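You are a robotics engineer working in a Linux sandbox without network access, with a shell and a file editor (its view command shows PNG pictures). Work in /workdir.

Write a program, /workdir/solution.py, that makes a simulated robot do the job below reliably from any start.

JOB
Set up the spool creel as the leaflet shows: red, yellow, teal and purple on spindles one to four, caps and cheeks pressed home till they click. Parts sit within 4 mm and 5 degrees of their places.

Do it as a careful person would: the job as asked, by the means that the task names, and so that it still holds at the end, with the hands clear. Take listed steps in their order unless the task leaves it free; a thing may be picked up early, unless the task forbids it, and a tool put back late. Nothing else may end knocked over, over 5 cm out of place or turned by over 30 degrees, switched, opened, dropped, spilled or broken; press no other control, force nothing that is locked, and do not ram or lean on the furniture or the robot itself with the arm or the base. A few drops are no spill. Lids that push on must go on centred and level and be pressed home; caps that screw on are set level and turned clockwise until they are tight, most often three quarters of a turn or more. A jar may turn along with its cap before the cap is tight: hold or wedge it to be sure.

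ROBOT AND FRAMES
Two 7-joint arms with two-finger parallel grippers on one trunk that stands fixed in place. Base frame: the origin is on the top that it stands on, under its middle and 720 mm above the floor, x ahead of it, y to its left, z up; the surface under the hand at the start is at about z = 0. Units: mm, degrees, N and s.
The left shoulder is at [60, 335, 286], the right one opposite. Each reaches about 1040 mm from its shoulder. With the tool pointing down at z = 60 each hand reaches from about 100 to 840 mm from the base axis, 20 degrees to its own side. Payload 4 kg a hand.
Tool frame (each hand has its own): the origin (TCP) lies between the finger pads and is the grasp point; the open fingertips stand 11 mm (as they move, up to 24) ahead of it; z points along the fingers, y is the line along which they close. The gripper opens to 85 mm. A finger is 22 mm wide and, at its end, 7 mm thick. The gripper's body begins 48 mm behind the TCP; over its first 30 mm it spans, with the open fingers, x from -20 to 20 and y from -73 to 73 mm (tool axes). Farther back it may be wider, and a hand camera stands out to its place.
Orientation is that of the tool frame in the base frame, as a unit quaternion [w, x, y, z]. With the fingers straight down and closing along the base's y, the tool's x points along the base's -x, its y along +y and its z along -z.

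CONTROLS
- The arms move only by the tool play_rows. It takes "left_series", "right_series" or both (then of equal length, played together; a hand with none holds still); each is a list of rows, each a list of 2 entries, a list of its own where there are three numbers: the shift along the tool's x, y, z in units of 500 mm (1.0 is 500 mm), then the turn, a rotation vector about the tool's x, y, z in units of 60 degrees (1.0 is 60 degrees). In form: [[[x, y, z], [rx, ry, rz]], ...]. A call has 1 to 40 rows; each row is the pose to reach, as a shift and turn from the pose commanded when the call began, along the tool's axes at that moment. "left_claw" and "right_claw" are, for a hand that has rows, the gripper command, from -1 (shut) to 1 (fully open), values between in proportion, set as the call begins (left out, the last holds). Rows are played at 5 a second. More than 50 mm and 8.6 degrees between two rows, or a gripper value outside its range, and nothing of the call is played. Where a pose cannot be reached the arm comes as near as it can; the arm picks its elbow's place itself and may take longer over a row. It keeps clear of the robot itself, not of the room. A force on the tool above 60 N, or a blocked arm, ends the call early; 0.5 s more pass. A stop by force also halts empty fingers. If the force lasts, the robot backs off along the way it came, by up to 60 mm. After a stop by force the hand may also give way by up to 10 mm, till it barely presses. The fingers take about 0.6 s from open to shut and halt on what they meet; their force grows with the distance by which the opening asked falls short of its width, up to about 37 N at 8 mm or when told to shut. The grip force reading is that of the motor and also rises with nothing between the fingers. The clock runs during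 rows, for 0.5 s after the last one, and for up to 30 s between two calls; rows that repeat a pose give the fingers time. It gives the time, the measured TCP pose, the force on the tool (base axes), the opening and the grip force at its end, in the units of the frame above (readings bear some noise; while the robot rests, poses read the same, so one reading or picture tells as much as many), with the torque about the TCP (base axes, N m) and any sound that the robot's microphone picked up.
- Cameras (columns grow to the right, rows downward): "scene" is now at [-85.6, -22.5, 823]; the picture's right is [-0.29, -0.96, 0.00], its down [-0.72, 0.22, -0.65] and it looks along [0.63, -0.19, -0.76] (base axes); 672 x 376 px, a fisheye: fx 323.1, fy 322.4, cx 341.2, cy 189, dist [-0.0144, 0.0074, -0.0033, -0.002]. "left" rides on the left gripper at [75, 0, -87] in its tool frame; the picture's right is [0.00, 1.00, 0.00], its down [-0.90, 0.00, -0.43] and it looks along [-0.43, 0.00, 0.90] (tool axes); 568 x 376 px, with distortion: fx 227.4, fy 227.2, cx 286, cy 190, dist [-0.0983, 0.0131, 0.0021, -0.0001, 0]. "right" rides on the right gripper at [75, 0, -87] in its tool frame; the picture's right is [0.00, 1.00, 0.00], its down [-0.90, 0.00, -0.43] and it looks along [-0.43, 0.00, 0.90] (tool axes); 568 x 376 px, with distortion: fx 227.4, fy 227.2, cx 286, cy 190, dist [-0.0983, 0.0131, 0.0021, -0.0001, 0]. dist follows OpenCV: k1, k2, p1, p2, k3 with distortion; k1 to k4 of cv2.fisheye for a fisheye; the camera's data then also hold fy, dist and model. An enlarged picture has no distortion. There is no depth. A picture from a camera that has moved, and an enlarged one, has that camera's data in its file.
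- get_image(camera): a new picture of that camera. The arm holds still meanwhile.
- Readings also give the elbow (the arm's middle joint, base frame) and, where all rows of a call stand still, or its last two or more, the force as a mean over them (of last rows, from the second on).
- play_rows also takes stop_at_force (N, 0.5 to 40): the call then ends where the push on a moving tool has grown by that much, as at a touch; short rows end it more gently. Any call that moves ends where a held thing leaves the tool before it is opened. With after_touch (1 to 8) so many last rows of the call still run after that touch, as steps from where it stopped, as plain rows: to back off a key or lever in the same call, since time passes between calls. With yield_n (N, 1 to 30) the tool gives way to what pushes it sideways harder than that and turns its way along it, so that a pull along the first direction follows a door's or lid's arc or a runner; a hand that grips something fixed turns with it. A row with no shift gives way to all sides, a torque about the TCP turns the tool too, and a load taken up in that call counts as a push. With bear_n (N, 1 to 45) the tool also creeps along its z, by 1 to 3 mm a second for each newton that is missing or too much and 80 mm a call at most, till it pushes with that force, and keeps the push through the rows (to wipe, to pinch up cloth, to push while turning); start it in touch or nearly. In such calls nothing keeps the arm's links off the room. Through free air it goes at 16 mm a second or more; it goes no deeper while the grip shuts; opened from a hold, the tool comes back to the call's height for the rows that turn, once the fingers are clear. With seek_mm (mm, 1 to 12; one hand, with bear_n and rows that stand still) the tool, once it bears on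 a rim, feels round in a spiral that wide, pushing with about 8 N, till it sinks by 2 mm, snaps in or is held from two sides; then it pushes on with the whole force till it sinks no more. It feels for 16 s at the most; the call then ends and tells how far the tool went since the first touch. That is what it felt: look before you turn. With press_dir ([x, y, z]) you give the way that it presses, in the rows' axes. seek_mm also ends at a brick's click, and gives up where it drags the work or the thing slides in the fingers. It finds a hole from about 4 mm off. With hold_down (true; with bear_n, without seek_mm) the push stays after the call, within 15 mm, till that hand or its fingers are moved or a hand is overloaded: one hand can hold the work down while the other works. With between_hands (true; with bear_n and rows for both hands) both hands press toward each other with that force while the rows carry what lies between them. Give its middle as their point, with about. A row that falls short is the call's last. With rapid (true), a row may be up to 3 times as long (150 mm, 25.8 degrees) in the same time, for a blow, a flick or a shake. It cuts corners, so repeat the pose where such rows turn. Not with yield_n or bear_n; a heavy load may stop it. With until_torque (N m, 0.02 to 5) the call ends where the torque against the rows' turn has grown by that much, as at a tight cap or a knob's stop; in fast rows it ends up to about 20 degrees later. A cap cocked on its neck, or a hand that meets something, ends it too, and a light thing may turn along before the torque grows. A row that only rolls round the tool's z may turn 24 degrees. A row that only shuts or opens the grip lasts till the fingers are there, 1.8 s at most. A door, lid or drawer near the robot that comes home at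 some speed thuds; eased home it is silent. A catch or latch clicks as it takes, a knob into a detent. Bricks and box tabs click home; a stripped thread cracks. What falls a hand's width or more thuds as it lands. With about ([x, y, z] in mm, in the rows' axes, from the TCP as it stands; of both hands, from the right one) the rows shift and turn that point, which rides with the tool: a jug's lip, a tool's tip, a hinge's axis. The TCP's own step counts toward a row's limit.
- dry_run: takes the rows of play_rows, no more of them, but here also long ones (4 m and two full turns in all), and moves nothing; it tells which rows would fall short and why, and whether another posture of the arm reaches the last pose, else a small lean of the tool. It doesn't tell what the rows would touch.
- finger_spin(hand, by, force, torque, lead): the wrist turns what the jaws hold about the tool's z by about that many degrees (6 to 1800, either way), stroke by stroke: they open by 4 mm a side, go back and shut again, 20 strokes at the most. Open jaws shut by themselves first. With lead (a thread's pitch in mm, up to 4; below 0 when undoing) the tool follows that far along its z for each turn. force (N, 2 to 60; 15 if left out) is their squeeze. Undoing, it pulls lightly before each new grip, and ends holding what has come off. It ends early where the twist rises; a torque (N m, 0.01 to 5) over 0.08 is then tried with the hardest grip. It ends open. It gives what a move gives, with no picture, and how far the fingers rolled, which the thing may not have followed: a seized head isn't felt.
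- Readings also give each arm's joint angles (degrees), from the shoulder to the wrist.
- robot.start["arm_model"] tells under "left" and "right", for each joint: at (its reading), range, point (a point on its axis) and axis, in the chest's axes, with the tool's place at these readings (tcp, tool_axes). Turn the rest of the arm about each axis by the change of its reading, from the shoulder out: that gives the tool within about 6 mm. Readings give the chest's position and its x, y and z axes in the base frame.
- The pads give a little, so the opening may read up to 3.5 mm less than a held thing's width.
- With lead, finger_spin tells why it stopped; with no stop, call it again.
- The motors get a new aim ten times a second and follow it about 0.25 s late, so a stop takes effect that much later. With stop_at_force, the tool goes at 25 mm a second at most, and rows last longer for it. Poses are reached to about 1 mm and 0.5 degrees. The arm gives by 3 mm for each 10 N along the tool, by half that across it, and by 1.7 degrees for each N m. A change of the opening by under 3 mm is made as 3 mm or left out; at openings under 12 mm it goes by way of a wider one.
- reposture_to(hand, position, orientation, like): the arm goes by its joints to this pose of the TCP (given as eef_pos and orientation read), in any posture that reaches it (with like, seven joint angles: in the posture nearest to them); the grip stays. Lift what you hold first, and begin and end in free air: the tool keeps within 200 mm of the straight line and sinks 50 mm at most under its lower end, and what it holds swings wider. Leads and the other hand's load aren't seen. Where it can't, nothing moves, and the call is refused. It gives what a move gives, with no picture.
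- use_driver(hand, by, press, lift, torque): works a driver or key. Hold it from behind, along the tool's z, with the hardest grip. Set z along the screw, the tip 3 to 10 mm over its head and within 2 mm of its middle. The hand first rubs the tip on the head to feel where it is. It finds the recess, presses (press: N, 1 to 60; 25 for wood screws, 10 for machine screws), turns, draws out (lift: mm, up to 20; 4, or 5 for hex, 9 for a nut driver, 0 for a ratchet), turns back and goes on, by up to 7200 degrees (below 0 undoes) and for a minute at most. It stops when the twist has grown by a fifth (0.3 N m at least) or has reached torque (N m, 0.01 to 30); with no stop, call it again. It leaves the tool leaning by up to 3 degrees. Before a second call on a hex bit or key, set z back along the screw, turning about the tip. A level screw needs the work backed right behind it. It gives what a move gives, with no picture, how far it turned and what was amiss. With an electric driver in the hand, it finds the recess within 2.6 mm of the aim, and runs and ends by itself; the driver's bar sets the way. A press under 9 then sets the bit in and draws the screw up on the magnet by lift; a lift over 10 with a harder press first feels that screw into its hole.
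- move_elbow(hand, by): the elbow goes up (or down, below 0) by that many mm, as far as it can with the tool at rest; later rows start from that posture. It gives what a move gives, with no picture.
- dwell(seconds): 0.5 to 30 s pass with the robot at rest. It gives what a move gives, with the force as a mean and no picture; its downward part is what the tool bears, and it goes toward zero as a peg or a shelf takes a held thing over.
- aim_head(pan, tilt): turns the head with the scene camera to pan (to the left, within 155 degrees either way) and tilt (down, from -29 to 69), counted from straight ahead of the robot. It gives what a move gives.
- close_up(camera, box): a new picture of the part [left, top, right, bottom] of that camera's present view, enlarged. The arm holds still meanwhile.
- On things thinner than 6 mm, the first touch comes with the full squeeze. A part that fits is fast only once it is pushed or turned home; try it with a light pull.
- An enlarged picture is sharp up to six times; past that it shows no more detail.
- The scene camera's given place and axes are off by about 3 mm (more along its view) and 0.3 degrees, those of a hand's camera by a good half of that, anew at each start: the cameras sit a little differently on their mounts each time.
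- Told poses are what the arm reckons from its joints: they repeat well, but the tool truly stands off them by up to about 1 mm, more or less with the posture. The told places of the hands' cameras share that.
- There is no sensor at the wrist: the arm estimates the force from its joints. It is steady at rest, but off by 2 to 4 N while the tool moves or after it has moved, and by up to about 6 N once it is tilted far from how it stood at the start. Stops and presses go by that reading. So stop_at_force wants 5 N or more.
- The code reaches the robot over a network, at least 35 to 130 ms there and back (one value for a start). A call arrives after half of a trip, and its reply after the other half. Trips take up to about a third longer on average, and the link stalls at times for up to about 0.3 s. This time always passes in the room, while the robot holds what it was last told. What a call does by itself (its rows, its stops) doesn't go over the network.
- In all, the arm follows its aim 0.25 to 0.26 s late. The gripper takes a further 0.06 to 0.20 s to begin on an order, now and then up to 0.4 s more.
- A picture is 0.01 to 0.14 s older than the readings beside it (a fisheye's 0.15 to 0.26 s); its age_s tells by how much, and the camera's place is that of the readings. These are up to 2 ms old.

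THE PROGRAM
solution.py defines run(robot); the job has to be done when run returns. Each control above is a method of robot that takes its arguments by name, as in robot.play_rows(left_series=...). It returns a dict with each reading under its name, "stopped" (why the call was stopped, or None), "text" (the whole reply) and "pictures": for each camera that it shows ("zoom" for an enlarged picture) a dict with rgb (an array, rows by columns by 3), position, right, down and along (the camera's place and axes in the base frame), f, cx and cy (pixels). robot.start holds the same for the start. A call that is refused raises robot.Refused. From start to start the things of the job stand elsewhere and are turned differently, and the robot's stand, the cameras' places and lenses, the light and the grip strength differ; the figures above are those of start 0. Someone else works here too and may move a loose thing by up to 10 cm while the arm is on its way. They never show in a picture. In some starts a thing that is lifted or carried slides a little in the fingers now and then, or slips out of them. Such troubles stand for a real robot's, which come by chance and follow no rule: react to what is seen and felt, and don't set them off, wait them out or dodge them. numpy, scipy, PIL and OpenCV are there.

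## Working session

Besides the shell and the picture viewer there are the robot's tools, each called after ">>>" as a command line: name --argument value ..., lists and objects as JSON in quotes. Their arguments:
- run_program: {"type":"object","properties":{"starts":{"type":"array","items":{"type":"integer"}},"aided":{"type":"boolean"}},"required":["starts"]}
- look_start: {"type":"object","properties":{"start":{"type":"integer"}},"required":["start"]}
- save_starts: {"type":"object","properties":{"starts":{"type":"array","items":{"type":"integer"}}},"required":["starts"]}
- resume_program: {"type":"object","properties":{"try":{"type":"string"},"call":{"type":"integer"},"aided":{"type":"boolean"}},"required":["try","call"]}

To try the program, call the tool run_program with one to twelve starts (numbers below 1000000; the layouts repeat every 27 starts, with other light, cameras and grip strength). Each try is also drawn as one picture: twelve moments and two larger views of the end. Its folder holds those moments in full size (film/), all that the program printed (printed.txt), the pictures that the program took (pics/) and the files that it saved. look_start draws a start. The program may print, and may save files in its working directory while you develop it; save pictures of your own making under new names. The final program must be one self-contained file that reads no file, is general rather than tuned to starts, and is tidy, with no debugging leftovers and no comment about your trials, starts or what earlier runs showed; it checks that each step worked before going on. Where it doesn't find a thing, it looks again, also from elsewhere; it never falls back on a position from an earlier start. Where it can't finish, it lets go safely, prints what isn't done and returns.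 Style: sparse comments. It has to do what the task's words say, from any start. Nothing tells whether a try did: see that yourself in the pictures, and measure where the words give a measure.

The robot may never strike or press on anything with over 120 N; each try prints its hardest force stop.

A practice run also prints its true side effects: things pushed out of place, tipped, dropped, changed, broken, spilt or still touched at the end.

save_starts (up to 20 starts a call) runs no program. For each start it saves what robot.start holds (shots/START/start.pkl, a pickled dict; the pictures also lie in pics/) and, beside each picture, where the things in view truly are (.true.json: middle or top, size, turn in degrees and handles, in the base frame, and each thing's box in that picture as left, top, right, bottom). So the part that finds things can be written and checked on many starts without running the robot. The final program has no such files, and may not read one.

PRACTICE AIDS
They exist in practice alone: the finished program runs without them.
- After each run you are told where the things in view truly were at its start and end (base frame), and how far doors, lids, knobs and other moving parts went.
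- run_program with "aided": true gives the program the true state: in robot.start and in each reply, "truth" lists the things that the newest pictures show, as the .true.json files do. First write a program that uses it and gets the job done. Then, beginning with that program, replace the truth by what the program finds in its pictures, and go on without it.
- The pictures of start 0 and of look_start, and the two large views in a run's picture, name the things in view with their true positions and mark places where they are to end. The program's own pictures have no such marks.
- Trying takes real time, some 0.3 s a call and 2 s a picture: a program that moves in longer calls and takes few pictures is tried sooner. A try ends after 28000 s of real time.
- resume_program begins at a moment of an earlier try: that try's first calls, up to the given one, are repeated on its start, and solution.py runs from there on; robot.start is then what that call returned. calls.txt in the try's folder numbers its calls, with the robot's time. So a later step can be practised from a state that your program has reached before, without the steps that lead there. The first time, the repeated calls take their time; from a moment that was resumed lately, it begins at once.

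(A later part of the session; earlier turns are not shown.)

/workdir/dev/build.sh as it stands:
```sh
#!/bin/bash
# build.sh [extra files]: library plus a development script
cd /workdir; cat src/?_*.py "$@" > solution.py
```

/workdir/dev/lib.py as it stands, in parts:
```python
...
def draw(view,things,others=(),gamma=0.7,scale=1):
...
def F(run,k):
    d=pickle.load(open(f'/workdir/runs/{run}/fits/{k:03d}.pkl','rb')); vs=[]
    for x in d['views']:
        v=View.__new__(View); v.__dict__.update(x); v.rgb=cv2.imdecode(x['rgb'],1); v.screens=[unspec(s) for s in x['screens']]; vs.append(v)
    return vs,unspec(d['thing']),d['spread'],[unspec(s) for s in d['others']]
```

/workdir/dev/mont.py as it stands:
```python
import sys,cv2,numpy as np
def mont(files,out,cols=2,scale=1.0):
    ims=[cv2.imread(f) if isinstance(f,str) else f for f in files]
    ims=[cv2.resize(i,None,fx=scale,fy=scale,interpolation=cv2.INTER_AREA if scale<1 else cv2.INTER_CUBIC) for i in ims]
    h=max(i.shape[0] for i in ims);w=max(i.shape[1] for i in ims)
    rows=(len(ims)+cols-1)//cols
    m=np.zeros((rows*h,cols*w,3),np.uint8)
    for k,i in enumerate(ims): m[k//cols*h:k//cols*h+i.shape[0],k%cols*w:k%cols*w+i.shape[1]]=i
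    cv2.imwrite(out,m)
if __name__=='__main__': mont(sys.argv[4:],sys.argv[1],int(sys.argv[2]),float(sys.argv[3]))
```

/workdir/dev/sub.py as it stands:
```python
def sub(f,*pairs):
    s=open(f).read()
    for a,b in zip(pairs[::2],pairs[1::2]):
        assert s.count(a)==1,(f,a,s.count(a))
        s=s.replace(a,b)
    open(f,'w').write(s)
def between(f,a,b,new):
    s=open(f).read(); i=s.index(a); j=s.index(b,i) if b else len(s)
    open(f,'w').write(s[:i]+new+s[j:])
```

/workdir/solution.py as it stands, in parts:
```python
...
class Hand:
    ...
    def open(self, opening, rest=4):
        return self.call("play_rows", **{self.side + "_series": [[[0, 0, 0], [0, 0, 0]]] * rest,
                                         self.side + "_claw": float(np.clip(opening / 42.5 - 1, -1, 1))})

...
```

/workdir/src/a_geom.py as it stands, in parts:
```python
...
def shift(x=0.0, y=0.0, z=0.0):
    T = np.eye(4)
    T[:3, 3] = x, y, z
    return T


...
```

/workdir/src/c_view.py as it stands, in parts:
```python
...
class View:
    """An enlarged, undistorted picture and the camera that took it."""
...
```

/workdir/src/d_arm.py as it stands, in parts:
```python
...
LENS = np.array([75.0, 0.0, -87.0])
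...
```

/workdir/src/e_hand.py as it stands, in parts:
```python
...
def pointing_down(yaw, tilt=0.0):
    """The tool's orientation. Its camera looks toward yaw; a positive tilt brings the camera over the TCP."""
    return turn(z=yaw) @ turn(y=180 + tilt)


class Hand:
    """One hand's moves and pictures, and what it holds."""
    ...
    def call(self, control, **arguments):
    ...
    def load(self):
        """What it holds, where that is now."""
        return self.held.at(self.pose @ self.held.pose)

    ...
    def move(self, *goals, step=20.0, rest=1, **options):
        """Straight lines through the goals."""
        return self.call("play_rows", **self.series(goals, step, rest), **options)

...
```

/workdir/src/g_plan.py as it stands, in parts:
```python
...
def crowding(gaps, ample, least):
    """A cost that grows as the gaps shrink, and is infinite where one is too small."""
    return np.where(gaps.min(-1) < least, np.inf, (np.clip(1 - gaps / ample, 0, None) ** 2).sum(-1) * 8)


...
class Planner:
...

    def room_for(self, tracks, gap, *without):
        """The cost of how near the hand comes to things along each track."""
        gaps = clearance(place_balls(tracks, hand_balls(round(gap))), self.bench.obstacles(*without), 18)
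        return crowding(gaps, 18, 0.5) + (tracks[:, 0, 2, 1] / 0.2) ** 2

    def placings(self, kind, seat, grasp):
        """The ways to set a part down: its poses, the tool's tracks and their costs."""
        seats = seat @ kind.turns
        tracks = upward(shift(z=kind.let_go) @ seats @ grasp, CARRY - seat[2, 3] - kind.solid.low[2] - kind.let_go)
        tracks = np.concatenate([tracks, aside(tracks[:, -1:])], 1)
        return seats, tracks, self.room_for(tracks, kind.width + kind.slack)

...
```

```bash
cd /workdir; PYTHONPATH=dev python3 - <<'E'
from sub import *
sub('src/g_plan.py','def room_for(self, tracks, gap, *without):','def room_for(self, tracks, gap, *without, least=0.5):',
'return crowding(gaps, 18, 0.5) + (tracks[:, 0, 2, 1] / 0.2) ** 2','return crowding(gaps, 18, least) + crowding(gaps, 3, least) / 2 + (tracks[:, 0, 2, 1] / 0.3) ** 2',
'self.room_for(tracks, kind.width + kind.slack)','self.room_for(tracks, kind.width + kind.slack, least=-1.5)')
E
dev/build.sh dev/log.py; python3 -m pyflakes solution.py 2>/dev/null | head; python3 -c "import ast;ast.parse(open('solution.py').read())"
```

```text
(no output)
```

>>> run_program --starts '[3,1,2,4]' --aided true

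```text
start 3: the program ran to its end; ended at 792 s after 481 calls; force stops 0; side effects: none; picture: runs/014_start3/film.png
truly, at the start (base frame, mm): creel base middle [338.0, 94.0, 58.0], turned -90.0 degrees; felt brake washer middle [244.0, 462.0, 19.0], turned -90.0 degrees; red yarn spool middle [179.0, 242.0, 35.0], turned 104.0 degrees; felt brake washer middle [298.0, 462.0, 19.0], turned -90.0 degrees; yellow yarn spool middle [264.0, 338.0, 35.0], turned 65.0 degrees; felt brake washer middle [352.0, 462.0, 19.0], turned -90.0 degrees; teal yarn spool middle [171.0, 117.0, 35.0], turned -57.0 degrees; felt brake washer middle [406.0, 462.0, 19.0], turned -90.0 degrees; purple yarn spool middle [262.0, 611.0, 35.0], turned -137.0 degrees; tension bar middle [271.0, -238.0, 21.0], turned -76.0 degrees; tension bar middle [284.0, -291.0, 21.0], turned -76.0 degrees; reed middle [297.0, -345.0, 47.0], turned 14.0 degrees; stop cap middle [338.0, 300.0, 10.0], turned -146.0 degrees; stop cap middle [369.0, 369.0, 10.0], turned -12.0 degrees; stop cap middle [362.0, 609.0, 10.0], turned -31.0 degrees; stop cap middle [586.0, 420.0, 10.0], turned 137.0 degrees
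truly, at the end (base frame, mm): creel base middle [338.0, 94.0, 58.0], turned -90.0 degrees; felt brake washer middle [384.0, 129.0, 28.0], turned -163.0 degrees; red yarn spool middle [385.0, 200.0, 65.0], turned 60.0 degrees; felt brake washer middle [386.0, -11.0, 28.0], turned 148.0 degrees; yellow yarn spool middle [385.0, 130.0, 65.0], turned 95.0 degrees; felt brake washer middle [385.0, 58.0, 28.0], turned 156.0 degrees; teal yarn spool middle [384.0, 59.0, 65.0], turned -103.0 degrees; felt brake washer middle [384.0, 200.0, 28.0], turned -58.0 degrees; purple yarn spool middle [385.0, -11.0, 65.0], turned 118.0 degrees; tension bar middle [319.0, 94.0, 66.0], turned 0.0 degrees; tension bar middle [286.0, -296.0, 21.0], turned -77.0 degrees; reed middle [298.0, 92.0, 68.0], turned 90.0 degrees; stop cap middle [386.0, -11.0, 113.0], turned 154.0 degrees; stop cap middle [385.0, 59.0, 113.0], turned -41.0 degrees; stop cap middle [385.0, 129.0, 113.0], turned -30.0 degrees; stop cap middle [384.0, 199.0, 113.0], turned 78.0 degrees
not done bar
sim 792 s, 481 calls, cpu 39

start 1: the program ran to its end; ended at 761 s after 452 calls; force stops 0; side effects: none; picture: runs/014_start1/film.png
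truly, at the start (base frame, mm): creel base middle [247.0, -164.0, 58.0], turned 98.0 degrees; felt brake washer middle [248.0, 219.0, 19.0], turned -94.0 degrees; red yarn spool middle [125.0, 65.0, 35.0], turned -139.0 degrees; felt brake washer middle [302.0, 215.0, 19.0], turned -94.0 degrees; yellow yarn spool middle [254.0, 63.0, 35.0], turned 51.0 degrees; felt brake washer middle [356.0, 211.0, 19.0], turned -94.0 degrees; teal yarn spool middle [510.0, 88.0, 35.0], turned -104.0 degrees; felt brake washer middle [410.0, 207.0, 19.0], turned -94.0 degrees; purple yarn spool middle [428.0, 61.0, 35.0], turned -25.0 degrees; tension bar middle [319.0, -486.0, 21.0], turned -87.0 degrees; tension bar middle [322.0, -541.0, 21.0], turned -87.0 degrees; reed middle [326.0, -597.0, 47.0], turned 3.0 degrees; stop cap middle [477.0, 226.0, 10.0], turned -26.0 degrees; stop cap middle [109.0, 254.0, 10.0], turned -82.0 degrees; stop cap middle [389.0, 369.0, 10.0], turned 95.0 degrees; stop cap middle [173.0, 151.0, 10.0], turned 41.0 degrees
truly, at the end (base frame, mm): creel base middle [247.0, -164.0, 58.0], turned 98.0 degrees; felt brake washer middle [187.0, -67.0, 28.0], turned -58.0 degrees; red yarn spool middle [215.0, -275.0, 65.0], turned 18.0 degrees; felt brake washer middle [215.0, -275.0, 28.0], turned -98.0 degrees; yellow yarn spool middle [205.0, -206.0, 65.0], turned 44.0 degrees; felt brake washer middle [196.0, -136.0, 28.0], turned -133.0 degrees; teal yarn spool middle [196.0, -136.0, 65.0], turned 159.0 degrees; felt brake washer middle [205.0, -205.0, 28.0], turned -132.0 degrees; purple yarn spool middle [187.0, -68.0, 65.0], turned -32.0 degrees; tension bar middle [266.0, -164.0, 77.0], turned 6.0 degrees; tension bar middle [308.0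, -159.0, 77.0], turned 5.0 degrees; reed middle [287.0, -160.0, 68.0], turned 98.0 degrees; stop cap middle [187.0, -67.0, 113.0], turned -34.0 degrees; stop cap middle [205.0, -205.0, 113.0], turned -74.0 degrees; stop cap middle [196.0, -136.0, 113.0], turned 71.0 degrees; stop cap middle [215.0, -275.0, 113.0], turned 95.0 degrees
sim 761 s, 452 calls, cpu 38

start 2: the program ran to its end; ended at 767 s after 452 calls; force stops 0; side effects: none; picture: runs/014_start2/film.png
truly, at the start (base frame, mm): creel base middle [178.0, -84.0, 58.0], turned -89.0 degrees; felt brake washer middle [244.0, 312.0, 19.0], turned -90.0 degrees; red yarn spool middle [328.0, 12.0, 35.0], turned 36.0 degrees; felt brake washer middle [298.0, 312.0, 19.0], turned -90.0 degrees; yellow yarn spool middle [392.0, 145.0, 35.0], turned 176.0 degrees; felt brake washer middle [352.0, 312.0, 19.0], turned -90.0 degrees; teal yarn spool middle [174.0, 209.0, 35.0], turned 172.0 degrees; felt brake washer middle [406.0, 312.0, 19.0], turned -90.0 degrees; purple yarn spool middle [171.0, 372.0, 35.0], turned 98.0 degrees; tension bar middle [299.0, -391.0, 21.0], turned -95.0 degrees; tension bar middle [294.0, -445.0, 21.0], turned -95.0 degrees; reed middle [290.0, -501.0, 47.0], turned -5.0 degrees; stop cap middle [340.0, 425.0, 10.0], turned -79.0 degrees; stop cap middle [257.0, 245.0, 10.0], turned 30.0 degrees; stop cap middle [243.0, 430.0, 10.0], turned -171.0 degrees; stop cap middle [482.0, 331.0, 10.0], turned 49.0 degrees
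truly, at the end (base frame, mm): creel base middle [178.0, -84.0, 58.0], turned -89.0 degrees; felt brake washer middle [225.0, -49.0, 28.0], turned -89.0 degrees; red yarn spool middle [224.0, 21.0, 65.0], turned 36.0 degrees; felt brake washer middle [226.0, -119.0, 28.0], turned -44.0 degrees; yellow yarn spool middle [226.0, -48.0, 65.0], turned 177.0 degrees; felt brake washer middle [224.0, 21.0, 28.0], turned -93.0 degrees; teal yarn spool middle [226.0, -118.0, 65.0], turned -143.0 degrees; felt brake washer middle [226.0, -188.0, 28.0], turned -32.0 degrees; purple yarn spool middle [226.0, -189.0, 65.0], turned -126.0 degrees; tension bar middle [160.0, -85.0, 66.0], turned -179.0 degrees; tension bar middle [117.0, -80.0, 77.0], turned -1.0 degrees; reed middle [138.0, -85.0, 68.0], turned 91.0 degrees; stop cap middle [226.0, -188.0, 113.0], turned -167.0 degrees; stop cap middle [224.0, 22.0, 113.0], turned 45.0 degrees; stop cap middle [225.0, -48.0, 113.0], turned -111.0 degrees; stop cap middle [226.0, -118.0, 113.0], turned 49.0 degrees
sim 767 s, 452 calls, cpu 39

start 4: the program ran to its end; ended at 750 s after 455 calls; force stops 0; side effects: none; picture: runs/014_start4/film.png
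truly, at the start (base frame, mm): creel base middle [329.0, -173.0, 58.0], turned -85.0 degrees; felt brake washer middle [244.0, 212.0, 19.0], turned -90.0 degrees; red yarn spool middle [40.0, 141.0, 35.0], turned -80.0 degrees; felt brake washer middle [298.0, 212.0, 19.0], turned -90.0 degrees; yellow yarn spool middle [139.0, 10.0, 35.0], turned 58.0 degrees; felt brake washer middle [352.0, 212.0, 19.0], turned -90.0 degrees; teal yarn spool middle [408.0, 73.0, 35.0], turned 90.0 degrees; felt brake washer middle [406.0, 212.0, 19.0], turned -90.0 degrees; purple yarn spool middle [504.0, 365.0, 35.0], turned 157.0 degrees; tension bar middle [316.0, -479.0, 21.0], turned -94.0 degrees; tension bar middle [312.0, -533.0, 21.0], turned -94.0 degrees; reed middle [308.0, -589.0, 47.0], turned -4.0 degrees; stop cap middle [292.0, 42.0, 10.0], turned -87.0 degrees; stop cap middle [311.0, 117.0, 10.0], turned 161.0 degrees; stop cap middle [610.0, 96.0, 10.0], turned -29.0 degrees; stop cap middle [607.0, 150.0, 10.0], turned 179.0 degrees
truly, at the end (base frame, mm): creel base middle [329.0, -173.0, 58.0], turned -85.0 degrees; felt brake washer middle [366.0, -64.0, 28.0], turned -162.0 degrees; red yarn spool middle [366.0, -64.0, 65.0], turned -135.0 degrees; felt brake washer middle [373.0, -134.0, 28.0], turned 77.0 degrees; yellow yarn spool middle [374.0, -134.0, 65.0], turned -27.0 degrees; felt brake washer middle [379.0, -203.0, 28.0], turned 123.0 degrees; teal yarn spool middle [378.0, -204.0, 65.0], turned 65.0 degrees; felt brake washer middle [385.0, -274.0, 28.0], turned -97.0 degrees; purple yarn spool middle [385.0, -275.0, 65.0], turned 148.0 degrees; tension bar middle [310.0, -176.0, 77.0], turned 4.0 degrees; tension bar middle [268.0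, -181.0, 77.0], turned 4.0 degrees; reed middle [289.0, -178.0, 68.0], turned 95.0 degrees; stop cap middle [366.0, -64.0, 113.0], turned -97.0 degrees; stop cap middle [373.0, -134.0, 113.0], turned 106.0 degrees; stop cap middle [385.0, -274.0, 113.0], turned -23.0 degrees; stop cap middle [379.0, -204.0, 113.0], turned 169.0 degrees
sim 750 s, 455 calls, cpu 37
```

```bash
cd /workdir; cat > dev/lg.sh <<'E'
#!/bin/bash
# lg.sh RUN FROM_PATTERN [TO_PATTERN]
awk -v a="$2" -v b="${3:-zzzz}" '$0~a{p=1} p&&$0~b{exit} p' /workdir/runs/$1/log.txt | sed -E "s/q \[[^]]*\]//; s/ +/ /g; s/\[ /[/g; s/stop_at_force/saf/; s/ \{\}//; s/^ ?[0-9.]+ //" | cut -c1-${W:-190}
E
chmod +x dev/lg.sh; dev/lg.sh 014_start3 "STEP bar" | grep -v " repo " | head -70; dev/lg.sh 014_start1 "STEP bar" | grep -v " repo "
```

```text
#414 STEP bar 
#414 FETCH bar 
#414 pick 0.2s ('left', [70.0, 46.0, 0.0, 62.0, 0.0, 70.0, 96.0], 'spin', 0, 'tilt', 0)
#419 play l fetch 1 {'left_claw': -0.45} [270.6 -237.9 164.5] F [-0.8 -1.3 0.6] gap 22.8 0.1 
#420 fit 124 fetch bar share 0.80 moved [-0.15 0.45 -0.98 0. 0.16 -0.15] at [272.24 -237.4 26.24] 13.8 err [1.24 0.6 5.24]
#421 play l fetch 8 [272.4 -237.2 70.3] F [-0.9 -1.2 0.2] gap 22.8 0.0 
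#422 fit 125 fetch bar share 0.93 moved [1.3 -0.07 -0.08 0. -0.08 -0.09] at [273.51 -237.15 26.17] 13.7 err [2.51 0.85 5.17]
#423 play l fetch 4 {'saf': 9} [273.2 -237.1 44.4] F [-2.5 -1.7 -0.3] gap 22.8 0.0 
#424 play l fetch 2 {'left_claw': -1.0} [273.3 -237.2 44.5] F [-2.6 -1.9 0.4] gap 9.2 27.0 
#425 play l fetch 3 {'saf': 20} [273. -236.9 69. ] F [-2.7 -1.7 -1.9] gap 9.2 26.6 
#426 play l fetch 6 [274. -237. 163.4] F [-1.1 -1.3 1.2] gap 9.2 26.7 
#426 AIM left 
#428 fit 126 check_load bar share 0.95 moved [-3.14 0.44 -2.75 0. -3.05 -0.09] at [295.89 126.32 142.6 ] 90.4 err [-1.11 0.32 2.6 ]
#429 fit 127 find_again base share 0.97 moved [-0.22 -0.33 -0.11 -0.06 0.08 -0.35] at [336.41 93.09 0.02] -89.7 err [-1.53 -0.99 -0.18]
#429 fit 128 find_again base share 0.97 moved [-0.02 0. -0.02 -0.16 0.06 -0. ] at [336.42 93.11 0. ] -89.7 err [-1.37 -1.03 -0.2 ]
#429 INSERT left 
#430 play l insert 6 [318.5 97.9 115.8] F [-0.5 -2.1 -1.1] gap 9.2 26.3 
#431 play l settle 3 [317.5 96.3 112.6] F [-1. -0.7 0.7] gap 0.0 21.6 STOP stopped in row 3 (left hand): the held thing left the tool; the commanded pose is now the measured one
#432 play l settle 3 [317.4 97.3 112.7] F [-0.7 -0.8 1.5] gap 0.0 21.8 
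#433 play l insert 3 {'saf': 8} [318.3 97.6 94.9] F [2. -1.5 2.7] gap 0.0 17.2 STOP
#434 play l let_go 3 {'left_claw': -0.71} [319.4 97.5 95.2] F [4.3 -1. 2. ] gap 12.5 0.1 
#435 play l rise 5 [318.1 97.1 162.4] F [-1.8 -2.5 0.3] gap 12.9 0.0 
#435 VERIFY left bar 
#436 fit 129 verify bar share 0.91 moved [-1.29 0.46 -0.23 -0. 0.9 0.32] at [317.87 94.32 65.27] -89.4 err [-1.13 0.32 -0.73]
#436 STEP bar 
#436 FETCH bar 
#436 pick 0.2s ('left', [64.0, 58.0, 0.0, 40.0, -11.0, 84.0, 103.0], 'spin', 0, 'tilt', 12)
#438 play l fetch 1 {'left_claw': -0.45} [288.1 -290.2 166.4] F [-0.7 -0.6 0.8] gap 24.1 0.0 
#439 fit 130 fetch bar share 0.90 moved [0.61 0.27 -0.14 0. -0.02 -0.22] at [286.26 -290.76 27.73] 13.7 err [2.26 0.24 6.73]
#440 play l fetch 8 [289.7 -289.5 74.1] F [0. -1.5 0.7] gap 24.1 0.1 
#441 fit 131 fetch bar share 0.92 moved [1.11 -0.3 -0.06 0. -0.03 -0.06] at [287.41 -290.79 27.69] 13.7 err [3.41 0.21 6.69]
#442 play l fetch 4 {'saf': 9} [291.6 -289.8 46.7] F [-1.4 -1.2 1.8] gap 24.1 0.0 
#443 play l fetch 2 {'left_claw': -1.0} [291.9 -290.8 50.8] F [-1.4 -2. 0.9] gap 0.0 22.0 STOP stopped in row 2 (left hand): the held thing left the tool; the commanded pose is now the measu
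#443 !! fetch Hiccup the fingers did not shut on the bar
#443 RECOVER
#444 play l rise 7 [291.6 -290.7 163.7] F [0.5 -0.2 -1.6] gap 0.0 22.1 
#445 take_stock 0.1s cap0.28@94,-350,0 cap0.23@34,28,0 cap0.27@263,210,0 cap0.37@282,227,0 cap0.47@265,81,0
#445 FETCH bar 
#445 pick 0.3s ('left', [64.0, 58.0, 0.0, 39.0, -11.0, 85.0, 103.0], 'spin', 0, 'tilt', 12)
#447 play l fetch 1 {'left_claw': -0.45} [289.8 -290.3 166.2] F [-2.2 -1.8 -0.9] gap 24.1 0.0 
#448 fit 132 fetch bar share 0.90 moved [-1.27 -1.82 -0.08 0. -0.06 0.06] at [286.61 -292.86 27.62] 13.7 err [1.61 0.14 6.62]
#449 play l fetch 8 [290.3 -291.6 74. ] F [-1.1 -1.3 0.4] gap 24.1 0.1 
#450 fit 133 fetch bar share 0.94 moved [1.09 0.03 -0.06 0. -0.04 -0.12] at [287.66 -292.57 27.57] 13.6 err [2.66 0.43 6.57]
#451 play l fetch 4 {'saf': 9} [292. -291.4 46.8] F [0.1 0.3 2.1] gap 24.1 0.1 
#452 play l fetch 2 {'left_claw': -1.0} [292.5 -292.4 51. ] F [0.1 -0.9 3.1] gap 0.0 21.6 STOP stopped in row 2 (left hand): the held thing left the tool; the commanded pose is now the measu
#452 !! fetch Hiccup the fingers did not shut on the bar
#452 RECOVER
#453 play l rise 7 [292.4 -292.5 162.9] F [-0.5 -0.8 -0.1] gap 0.0 21.2 
#454 take_stock 0.1s cap0.24@95,-348,0 cap0.23@34,28,0 cap0.27@263,210,0 cap0.37@282,227,0 cap0.47@265,81,0
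#454 FETCH bar 
#454 pick 0.2s ('left', [64.0, 58.0, 0.0, 39.0, -11.0, 85.0, 103.0], 'spin', 0, 'tilt', 12)
#456 play l fetch 1 {'left_claw': -0.45} [290.4 -291.6 166.1] F [-0.7 -1.1 -0.2] gap 24.1 0.0 
#457 fit 134 fetch bar share 0.89 moved [-1.13 -0.41 -0.23 0. -0.01 -0.07] at [286.67 -293.24 27.33] 13.5 err [1.67 0.76 6.33]
#458 play l fetch 8 [290.1 -291.9 73.5] F [1. 0.5 -1.7] gap 24.1 0.1 
#459 fit 135 fetch bar share 0.95 moved [1.41 -0.11 -0.05 0. -0.11 -0.06] at [288.06 -293.01 27.29] 13.5 err [3.06 0.99 6.29]
#460 play l fetch 4 {'saf': 9} [291.9 -291.8 47.2] F [0.7 -2.5 -0.8] gap 24.1 0.1 
#461 play l fetch 2 {'left_claw': -1.0} [292.3 -292.7 50.8] F [-0.1 -1.2 4.5] gap 0.0 21.9 
#461 !! fetch Hiccup the fingers did not shut on the bar
#461 RECOVER
#462 play l rise 7 [293. -292.2 160. ] F [0.8 -1.3 -0.9] gap 0.0 21.6 
#463 take_stock 0.1s cap0.24@95,-348,0 cap0.23@34,28,0 cap0.27@263,210,0 cap0.37@282,227,0 cap0.47@265,81,0
#463 FETCH bar 
#463 pick 0.2s ('left', [64.0, 58.0, 0.0, 38.0, -11.0, 85.0, 103.0], 'spin', 0, 'tilt', 12)
#465 play l fetch 1 {'left_claw': -0.45} [290.4 -292.1 166. ] F [1. 0. -1.2] gap 24.1 0.0 
#466 fit 136 fetch bar share 0.89 moved [-1.21 -0.9 0.01 0. -0.03 0.13] at [287.1 -294.17 27.3 ] 13.6 err [2.1 -0.17 6.3 ]
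#467 play l fetch 8 [291.1 -293.2 73.8] F [-0.2 1. -1.7] gap 24.1 0.1 
#468 fit 137 fetch bar share 0.95 moved [0.71 0.3 -0.1 0. -0.06 -0.02] at [287.72 -293.72 27.21] 13.6 err [2.72 0.28 6.21]
#469 play l fetch 4 {'saf': 9} [291.7 -292.5 46.8] F [-0.3 0.6 1.3] gap 24.1 0.1 
#470 play l fetch 2 {'left_claw': -1.0} [292.4 -294. 50.8] F [0.2 0.2 5.3] gap 0.0 21.9 
#470 !! fetch Hiccup the fingers did not shut on the bar
#414 STEP bar 
#414 FETCH bar 
#414 pick 0.2s ('right', [-13.0, 17.0, 30.0, 120.0, -17.0, 52.0, -122.0], 'spin', 0, 'tilt', 0)
#416 play r fetch 1 {'right_claw': -0.45} [326.1 -489.9 162.5] F [0.8 0.4 -0.7] gap 24.0 0.0 
#417 fit 124 fetch bar share 0.89 moved [0.32 0.64 -1.85 0. 0.33 0.01] at [319.93 -484.96 17.2 ] 3.8 err [0.93 1.04 -3.8 ]
#418 play r fetch 9 [319.5 -487.3 61.9] F [1.3 0.1 -0.4] gap 24.0 0.1 
#419 fit 125 fetch bar share 0.95 moved [0.8 0.3 -0.08 0. -0.1 0.07] at [320.7 -484.61 17.11] 3.9 err [1.7 1.39 -3.89]
#420 play r fetch 4 {'saf': 9} [321.1 -487.1 34.7] F [1.2 0.4 1.6] gap 24.0 0.1 
#421 play r fetch 2 {'right_claw': -1.0} [321. -487. 34.6] F [1.3 0.3 1.3] gap 9.9 28.0 
#422 play r fetch 3 {'saf': 20} [321. -487.5 60.3] F [1.4 -0.2 -2.9] gap 9.6 27.7 
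#423 play r fetch 7 [321. -486.8 162.2] F [0.3 0.3 -2.5] gap 9.6 27.7 
#423 AIM right 
#425 fit 126 check_load bar share 0.85 moved [1. -1.21 1.64 0. 0.58 -0.19] at [239.06 -123.57 148.47] 97.7 err [1.06 2.43 -2.53]
#426 fit 127 find_again base share 0.95 moved [1.24 -0.09 -0.07 0.05 -0.03 0.21] at [247.92 -163.69 -0.34] 98.1 err [0.97 0.28 -0.54]
#426 fit 128 find_again base share 0.95 moved [-0. 0. 0.03 0.13 -0.05 -0.01] at [247.92 -163.7 -0.31] 98.1 err [1.1 0.24 -0.51]
#426 INSERT right 
#427 play r insert 7 [266. -162.8 109.5] F [2.3 -1.2 -0.8] gap 9.6 27.8 
#428 play r settle 3 [266. -162. 107.5] F [1.7 -0.5 -1.4] gap 9.6 27.9 
#429 play r insert 3 {'saf': 8} [265.9 -162. 90.6] F [2.2 0.2 2.3] gap 9.6 27.7 STOP
#430 play r let_go 3 {'right_claw': -0.71} [265.1 -162.3 90.7] F [-2.9 -1.4 0.3] gap 11.7 0.1 
#431 play r rise 5 [265.9 -162.4 162. ] F [0.5 -0.7 -1.6] gap 12.0 0.1 
#431 VERIFY right bar 
#432 fit 129 verify bar share 0.89 moved [-1.98 -0.29 -1.31 -0. -4.3 -0.09] at [267.29 -162.94 63.89] 98.0 err [1.29 1.06 -13.11]
#432 STEP bar 
#432 FETCH bar 
#432 pick 0.2s ('right', [-20.0, 22.0, 15.0, 110.0, 2.0, 58.0, -143.0], 'spin', 0, 'tilt', 12)
#434 play r fetch 1 {'right_claw': -0.45} [330.8 -540.5 164.6] F [1.5 0.2 -0.4] gap 23.1 0.0 
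#435 fit 130 fetch bar share 0.93 moved [1.55 0.28 0.09 0. -0.1 -0.05] at [324.82 -540.12 19.31] 3.7 err [2.82 0.88 -1.69]
#436 play r fetch 8 [328.3 -540.4 66.2] F [0.5 -0.9 1. ] gap 23.1 0.0 
#437 fit 131 fetch bar share 0.96 moved [-0.32 -0.05 0.02 0. -0.05 -0.08] at [324.5 -540.19 19.33] 3.7 err [2.5 0.81 -1.67]
#438 play r fetch 4 {'saf': 9} [329.4 -539.6 38.6] F [1.7 -1.3 0.3] gap 23.1 0.0 
#439 play r fetch 2 {'right_claw': -1.0} [329.2 -539.5 38.5] F [1.9 -1. -0.4] gap 9.6 28.0 
#440 play r fetch 3 {'saf': 20} [328.5 -539.9 64.8] F [0.3 -1.1 -3.8] gap 9.6 27.8 
#441 play r fetch 7 [329.2 -539.9 166. ] F [1.3 -0.4 -3.4] gap 9.6 27.9 
#441 AIM right 
#443 fit 132 check_load bar share 0.92 moved [0.51 -0.24 -0.84 0. 1.16 0.5 ] at [279.76 -116.51 145.81] 99.0 err [-1.24 2.49 -2.19]
#444 fit 133 find_again base share 0.98 moved [0.51 -0.56 0.7 0.71 0.12 -0.18] at [248.4 -163.12 0.39] 97.9 err [2.09 1.11 0.19]
#444 fit 134 find_again base share 0.98 moved [-1.67 0.55 -2.37 1.51 0.21 -0.02] at [248.06 -164.85 -1.97] 97.9 err [3.23 -0.21 -2.22]
#444 INSERT right 
#445 play r insert 7 [317.2 -151.7 109.8] F [0.6 -1.2 -1.7] gap 9.6 28.4 
#446 play r settle 3 [317.1 -152.1 107.4] F [1.5 -2.1 -2.3] gap 9.6 27.2 
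#447 play r settle 3 [316.7 -150.8 107.4] F [0.3 -2.3 -3.2] gap 9.6 27.7 
#448 play r settle 3 [317.2 -151.1 107.7] F [1.3 -1.2 -3.5] gap 9.6 27.7 
#449 play r insert 3 {'saf': 8} [316.1 -151.5 93.2] F [-1.5 -2.5 1.6] gap 10.5 27.3 STOP
#450 play r let_go 3 {'right_claw': -0.71} [316.8 -151.6 93.4] F [-0.6 -1.7 -1.2] gap 12.9 0.6 
#451 play r rise 5 [317.1 -151.7 166.5] F [0.1 -1.4 -2.2] gap 12.3 0.2 
#451 VERIFY right bar 
#452 fit 135 verify bar share 0.85 moved [-0.99 2.77 4.16 -0.01 -4.37 0.39] at [305.87 -157.82 67.69] 98.3 err [-2.13 1.18 -9.31]
```

```bash
cd /workdir/runs; python3 ../dev/mont.py /tmp/m.png 3 0.92 014_start1/fits/12{5,6,7,9}.jpg 014_start1/fits/13{2,5}.jpg; grep -h "find_again rack" 014_*/log.txt | cut -c1-150
```

```text
 586.2 #336   fit 101 find_again rack share 0.75 moved [-4.71 -2.91  0.52  0.03  0.35 -0.47] at [ 323.5  -511.23    0.52] 3.5 err 
 586.2 #337   fit 102 find_again rack share 0.93 moved [ -1.46 -13.09  -1.31  -0.06  -0.03  -0.21] at [ 321.46 -511.16   -1.31] 3.8 err 
 586.2 #337   fit 103 find_again rack share 0.93 moved [-0.09  0.03 -0.56 -0.13 -0.02 -0.  ] at [ 321.36 -511.13   -1.87] 3.8 err 
 544.8 #329   fit 101 find_again rack share 0.92 moved [ 1.87 -4.71 -0.52  0.02 -0.03 -1.15] at [ 297.54 -416.83   -0.52] -5.2 err 
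 544.8 #329   fit 102 find_again rack share 0.92 moved [-0.07 -0.01 -0.15 -0.01 -0.04 -0.  ] at [ 297.47 -416.83   -0.66] -5.2 err 
 560.8 #335   fit 102 find_again rack share 0.85 moved [ 4.31 -4.56  1.52  0.03  0.07  1.79] at [ 277.16 -263.56    1.52] 13.8 err 
 560.8 #335   fit 103 find_again rack share 0.89 moved [ 1.85  0.41  5.01 -0.7  -0.59  0.16] at [ 278.87 -262.73    6.53] 13.9 err 
 575.1 #338   fit 101 find_again rack share 0.82 moved [-4.37  4.16  0.31 -0.02  0.55 -0.33] at [ 315.93 -503.55    0.31] -4.3 err 
 575.1 #338   fit 102 find_again rack share 0.82 moved [ 0.08  0.11  0.07 -0.1   0.3  -0.03] at [ 316.02 -503.44    0.38] -4.4 err 
```

View /tmp/m.png

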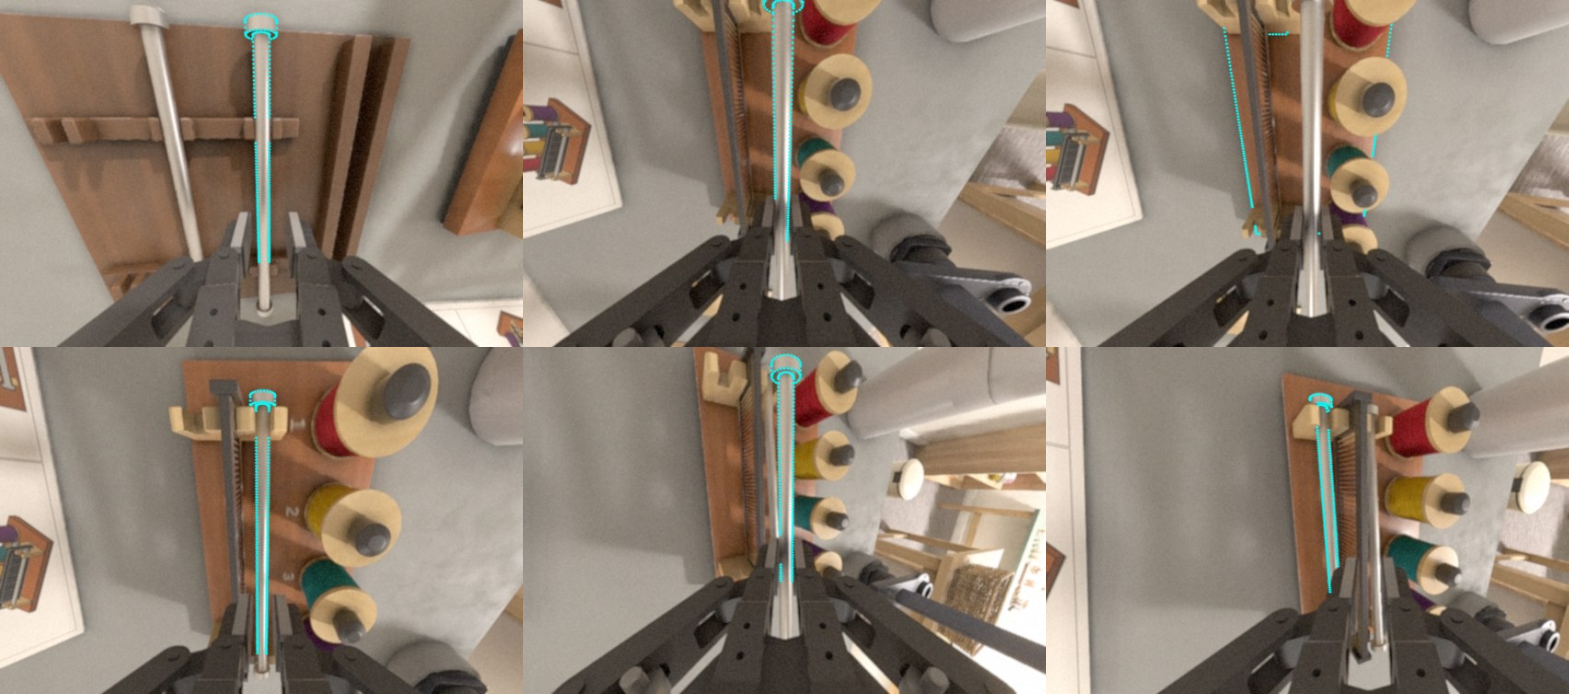

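```bash
cd /workdir; cat > dev/e3.py <<'E'

import pickle
def run(robot):
    reading=dict(robot.start)
    side='left' if reading['left_eef_pos'][2]<reading['right_eef_pos'][2] else 'right'
    hand=Hand.__new__(Hand); hand.robot,hand.side,hand.reading,hand.sounds=robot,side,reading,[]
    hand.move(shift(z=60)@hand.pose); hand.open(85)
    for k,y in enumerate([-84-107,-84+107]):
        G=shift(138,y,205)@pointing_down(180,25)@shift(*-LENS)@shift(x=-25)
        G=shift(z=215-G[2,3]-60)@G
        try: hand.call('reposture_to',hand=side,position=G[:3,3].tolist(),orientation=np.roll(Rotation.from_matrix(G[:3,:3]).as_quat(),1).tolist())
        except Hiccup as e: print(e); continue
        p=robot.close_up(camera=side,box=[214,110,354,210])
        pickle.dump(dict(p['pictures']['zoom']),open('z%d.pkl'%k,'wb'))
E
dev/build.sh dev/e3.py; tail -3 runs/014_start2/log.txt | cut -c1-200
```

```text
 766.8 #451    play l rise 5 {} [109.9 -86.3 166.5] q [ 68  41 -47  94  44  80 138] F [ 2.1  0.9 -0.1] gap 12.4 0.1  
 766.8 #451 VERIFY left bar 
 766.8 #452   fit 135 verify bar share 0.91 moved [-2.07  2.27  4.63  0.01 -3.62  0.63] at [119.54 -82.53  69.41] -88.9 err [ 2.54 -2.53 -7.59]
```

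>>> resume_program --try "014_start2" --call 452

```text
start 2: the program ran to its end; ended at 784 s after 5 calls; force stops 0; side effects: none; picture: runs/015_start2/film.png
truly, at the start (base frame, mm): creel base middle [178.0, -84.0, 58.0], turned -89.0 degrees; felt brake washer middle [244.0, 312.0, 19.0], turned -90.0 degrees; red yarn spool middle [328.0, 12.0, 35.0], turned 36.0 degrees; felt brake washer middle [298.0, 312.0, 19.0], turned -90.0 degrees; yellow yarn spool middle [392.0, 145.0, 35.0], turned 176.0 degrees; felt brake washer middle [352.0, 312.0, 19.0], turned -90.0 degrees; teal yarn spool middle [174.0, 209.0, 35.0], turned 172.0 degrees; felt brake washer middle [406.0, 312.0, 19.0], turned -90.0 degrees; purple yarn spool middle [171.0, 372.0, 35.0], turned 98.0 degrees; tension bar middle [299.0, -391.0, 21.0], turned -95.0 degrees; tension bar middle [294.0, -445.0, 21.0], turned -95.0 degrees; reed middle [290.0, -501.0, 47.0], turned -5.0 degrees; stop cap middle [340.0, 425.0, 10.0], turned -79.0 degrees; stop cap middle [257.0, 245.0, 10.0], turned 30.0 degrees; stop cap middle [243.0, 430.0, 10.0], turned -171.0 degrees; stop cap middle [482.0, 331.0, 10.0], turned 49.0 degrees
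truly, at the end (base frame, mm): creel base middle [178.0, -84.0, 58.0], turned -89.0 degrees; felt brake washer middle [225.0, -49.0, 28.0], turned -89.0 degrees; red yarn spool middle [224.0, 21.0, 65.0], turned 36.0 degrees; felt brake washer middle [226.0, -119.0, 28.0], turned -44.0 degrees; yellow yarn spool middle [226.0, -48.0, 65.0], turned 177.0 degrees; felt brake washer middle [224.0, 21.0, 28.0], turned -93.0 degrees; teal yarn spool middle [226.0, -118.0, 65.0], turned -143.0 degrees; felt brake washer middle [226.0, -188.0, 28.0], turned -32.0 degrees; purple yarn spool middle [226.0, -189.0, 65.0], turned -126.0 degrees; tension bar middle [160.0, -85.0, 66.0], turned -179.0 degrees; tension bar middle [117.0, -80.0, 77.0], turned -1.0 degrees; reed middle [138.0, -85.0, 68.0], turned 91.0 degrees; stop cap middle [226.0, -188.0, 113.0], turned -167.0 degrees; stop cap middle [224.0, 22.0, 113.0], turned 45.0 degrees; stop cap middle [225.0, -48.0, 113.0], turned -111.0 degrees; stop cap middle [226.0, -118.0, 113.0], turned 49.0 degrees
reposture_to was refused: it found no way there; nothing moved
```

```bash
cd /workdir/dev; ls ../runs/015_start2; python3 - <<'E'
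from lib import *
import glob
ims=[]
for f in sorted(glob.glob('/workdir/runs/015_start2/z*.pkl')):
    v=View(pickle.load(open(f,'rb'))); print(v.eye,v.f,v.axes)
    ims.append(draw(v,[],scale=1.3))
vs,t,sp,o=F('014_start1',129); ims.append(cv2.resize(draw(vs[0],[])[20:150,170:366],None,fx=3.77,fy=3.77,interpolation=cv2.INTER_CUBIC))
mont(ims,'/tmp/m.png',2,1)
E
```

```text
calls.txt
film
film.png
pics
printed.txt
solution.py
z0.pkl
[ 116.  -192.   265.3] 836.6 [[-0.   -1.    0.  ]
 [-1.    0.    0.01]
 [-0.01 -0.   -1.  ]]
```

View /tmp/m.png

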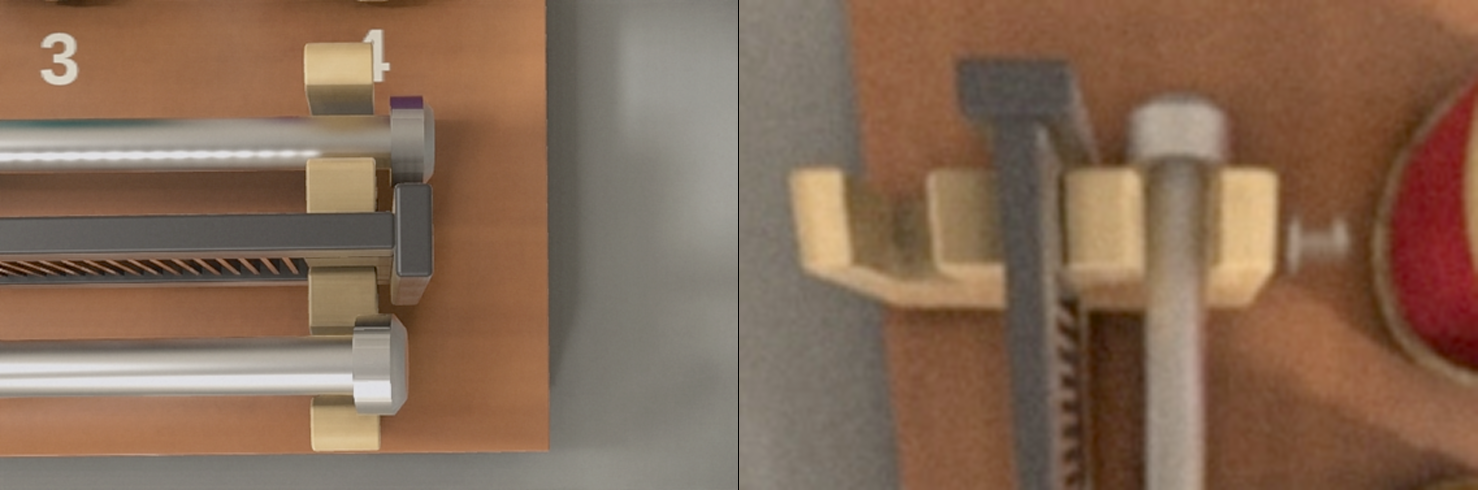

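```bash
cd /workdir; for s in 1 3; do echo == $s; W=130 dev/lg.sh 014_start$s "STEP cap" "STEP reed" | grep -E "STEP|insert.*saf|press.*(saf|bear)|heard|!!|check_load cheek" | sed -E "s/play . //; s/gap [0-9. ]+//"; done; for s in 2 4; do W=130 dev/lg.sh 014_start$s "STEP cap" "STEP reed" | grep -E "STEP|heard|!!" | sed -E "s/play . //; s/gap [0-9. ]+//"; done; grep -h '!!' runs/014_*/log.txt | cut -c1-120
```

```text
== 1
#212 STEP cap 
#232 insert 3 {'saf': 8} [221.2 -270.6 133. ] F [-1.4 2. 3.9] 
#236 press 3 {'saf': 8} [214.2 -274.8 150.6] F [-1. 1.5 -0.4] STOP
#237 press 8 {'bear_n': 30} [214.5 -275.2 149. ] F [-4. 13.8 30.7] {'heard': 'snap'} 
#241 STEP cap 
#262 insert 3 {'saf': 8} [219.5 -207.4 131.9] F [0.9 -1.2 1.4] STOP
#266 press 3 {'saf': 8} [211.2 -205. 149.4] F [0.4 -1.6 -0.9] {'heard': 'snap'} STOP
#267 press 8 {'bear_n': 30} [211.7 -204.9 148.4] F [2.4 -3.3 31.5] 
#271 STEP cap 
#295 insert 2 {'saf': 8} [202. -137.5 132.3] F [-3.1 3.9 5.6] 
#299 press 3 {'saf': 8} [190. -134.5 149.5] F [-0.9 0.6 -1.3] {'heard': 'snap'} STOP
#300 press 8 {'bear_n': 30} [190.3 -135.1 148.4] F [-3.5 9.9 31.1] 
#304 STEP cap 
#321 insert 3 {'saf': 8} [194.3 -69.2 144.2] F [0.2 2.1 -0.5] STOP
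#326 press 3 {'saf': 8} [182.1 -65.9 150.5] F [-0.9 2.4 2.7] STOP
#327 press 8 {'bear_n': 30} [181.8 -65.5 148.6] F [-3.8 6. 29.9] {'heard': 'snap'} 
#331 STEP cheek 
#348 fit 106 check_load cheek share 0.90 moved [-0.61 -0.75 1.45 -0.3 0.32 0.43] at [261.49 -282.84 151.85] -172.8 err 
#355 insert 3 {'saf': 8} [301.9 -257.9 76.6] F [0.9 -0.8 2.3] STOP
#359 press 3 {'saf': 8} [295. -256.8 108.1] F [0.6 -1.3 0.7] {'heard': 'snap'} STOP
#360 press 8 {'bear_n': 30} [295.5 -256.9 107.3] F [-3. -0.6 29.4] 
#364 STEP cheek 
#375 fit 113 check_load cheek share 0.93 moved [-1.15 -0.85 1.78 0.37 -0.14 0.36] at [235.11 -83.58 152.6 ] -171.8 err 
#381 insert 3 {'saf': 8} [274.3 -59.7 76.5] F [0.8 -0.8 2.4] STOP
#385 press 3 {'saf': 8} [267.3 -58.5 109.1] F [1.4 -1.4 1.8] STOP
#386 press 8 {'bear_n': 30} [268.4 -58.3 107.3] F [-3.2 -6.5 29.6] {'heard': 'snap'} 
== 3
#215 STEP cap 
#237 insert 3 {'saf': 8} [383.7 198.2 129.9] F [-2. -0.4 2.4] STOP
#241 press 3 {'saf': 8} [383.8 198.1 148.2] F [-0.9 0.4 0.4] STOP
#242 press 8 {'bear_n': 30} [384.2 198.1 146.4] F [-5.9 3.7 28.2] {'heard': 'snap'} 
#246 STEP cap 
#264 insert 2 {'saf': 8} [387.1 129.9 132.6] F [-1.1 0.5 1.4] STOP
#268 press 3 {'saf': 8} [377.2 125.9 149.5] F [-2.2 0.4 1.6] STOP
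#269 press 8 {'bear_n': 30} [377.7 125.1 147.9] F [-7.9 2.7 29.9] {'heard': 'snap'} 
#273 STEP cap 
#293 insert 2 {'saf': 8} [387.9 59. 131.8] F [-2.9 -0.1 6.7] 
#297 press 3 {'saf': 8} [377.9 58.5 149.8] F [-0.8 -1.2 1.8] STOP
#298 press 8 {'bear_n': 30} [378. 57.7 148.1] F [-7.5 2.4 30. ] {'heard': 'snap'} 
#302 STEP cap 
#324 insert 2 {'saf': 8} [380.7 -9. 132.3] F [-2. 1.8 -0.3] STOP
#328 press 3 {'saf': 8} [389.8 -15.4 149.2] F [-1.3 0.6 1.7] STOP
#329 press 8 {'bear_n': 30} [390.4 -15.2 147.9] F [-3.1 -6.4 31.6] {'heard': 'snap'} 
#333 STEP cheek 
#349 fit 106 check_load cheek share 0.87 moved [2.88 -0.09 -1.95 -0.69 -1.13 -0.67] at [252.7 168.25 149.19] -180.0 err 
#356 insert 3 {'saf': 8} [299.3 193.7 81.4] F [0.1 -1.8 1.9] STOP
#360 press 3 {'saf': 8} [288.7 192.4 109. ] F [-1.1 -0.6 1.5] STOP
#361 press 8 {'bear_n': 30} [289.2 192.5 107.4] F [-5.5 1.1 31.1] {'heard': 'snap'} 
#365 STEP cheek 
#376 fit 113 check_load cheek share 0.91 moved [3.48 0.1 -2.56 -0.3 -1.27 -0.55] at [252.15 -30.34 148.96] 180.0 err 
#381 insert 3 {'saf': 8} [299.5 -6. 81.1] F [-1.1 -0.1 0.9] STOP
#385 press 3 {'saf': 8} [289.9 -7.1 108.7] F [-2. 0.2 1.2] STOP
#386 press 8 {'bear_n': 30} [289.6 -7. 107.5] F [-6.3 5.5 28.5] {'heard': 'snap'} 
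#209 STEP cap 
#231 press 8 {'bear_n': 30} [224.3 21.3 146.8] F [-2.6 -8.3 30.6] {'heard': 'snap'} 
#235 STEP cap 
#260 press 8 {'bear_n': 30} [225.7 -48.6 148.9] F [1.4 -3. 31. ] {'heard': 'snap'} 
#264 STEP cap 
#290 press 8 {'bear_n': 30} [220.4 -117.3 148.2] F [-3.2 8.6 29.5] {'heard': 'snap'} 
#294 STEP cap 
#320 press 8 {'bear_n': 30} [221.3 -189.7 148.1] F [-2.6 9.2 30.7] {'heard': 'snap'} 
#324 STEP cheek 
#355 press 8 {'bear_n': 30} [138. 15.5 106.7] F [-1. 6.1 31.5] {'heard': 'snap'} 
#359 STEP cheek 
#381 press 8 {'bear_n': 30} [144.8 -185.3 107.2] F [-1.2 9.5 30.6] {'heard': 'snap'} 
#215 STEP cap 
#241 press 8 {'bear_n': 30} [364.8 -69.6 148.1] F [-3.8 -5.3 30.6] {'heard': 'snap'} 
#245 STEP cap 
#268 press 8 {'bear_n': 30} [370. -135.5 146.7] F [-5.4 -3.1 29.7] {'heard': 'snap'} 
#272 STEP cap 
#299 press 8 {'bear_n': 30} [376.3 -203.1 147. ] F [-7.1 12.1 30.2] {'heard': 'snap'} 
#303 STEP cap 
#329 press 8 {'bear_n': 30} [385.3 -279.2 148.8] F [-6.3 11.8 28.5] {'heard': 'snap'} 
#333 STEP cheek 
#361 press 8 {'bear_n': 30} [273.4 -78.1 107.5] F [-2.6 -4.6 29.2] {'heard': 'snap'} 
#365 STEP cheek 
#388 press 8 {'bear_n': 30} [292.1 -276.7 107.4] F [-4.5 -0.1 31. ] {'heard': 'snap'} 
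 748.0 #443 !! fetch Hiccup the fingers did not shut on the bar
 758.6 #452 !! fetch Hiccup the fingers did not shut on the bar
 768.8 #461 !! fetch Hiccup the fingers did not shut on the bar
 779.0 #470 !! fetch Hiccup the fingers did not shut on the bar
 789.7 #479 !! fetch Hiccup the fingers did not shut on the bar
```

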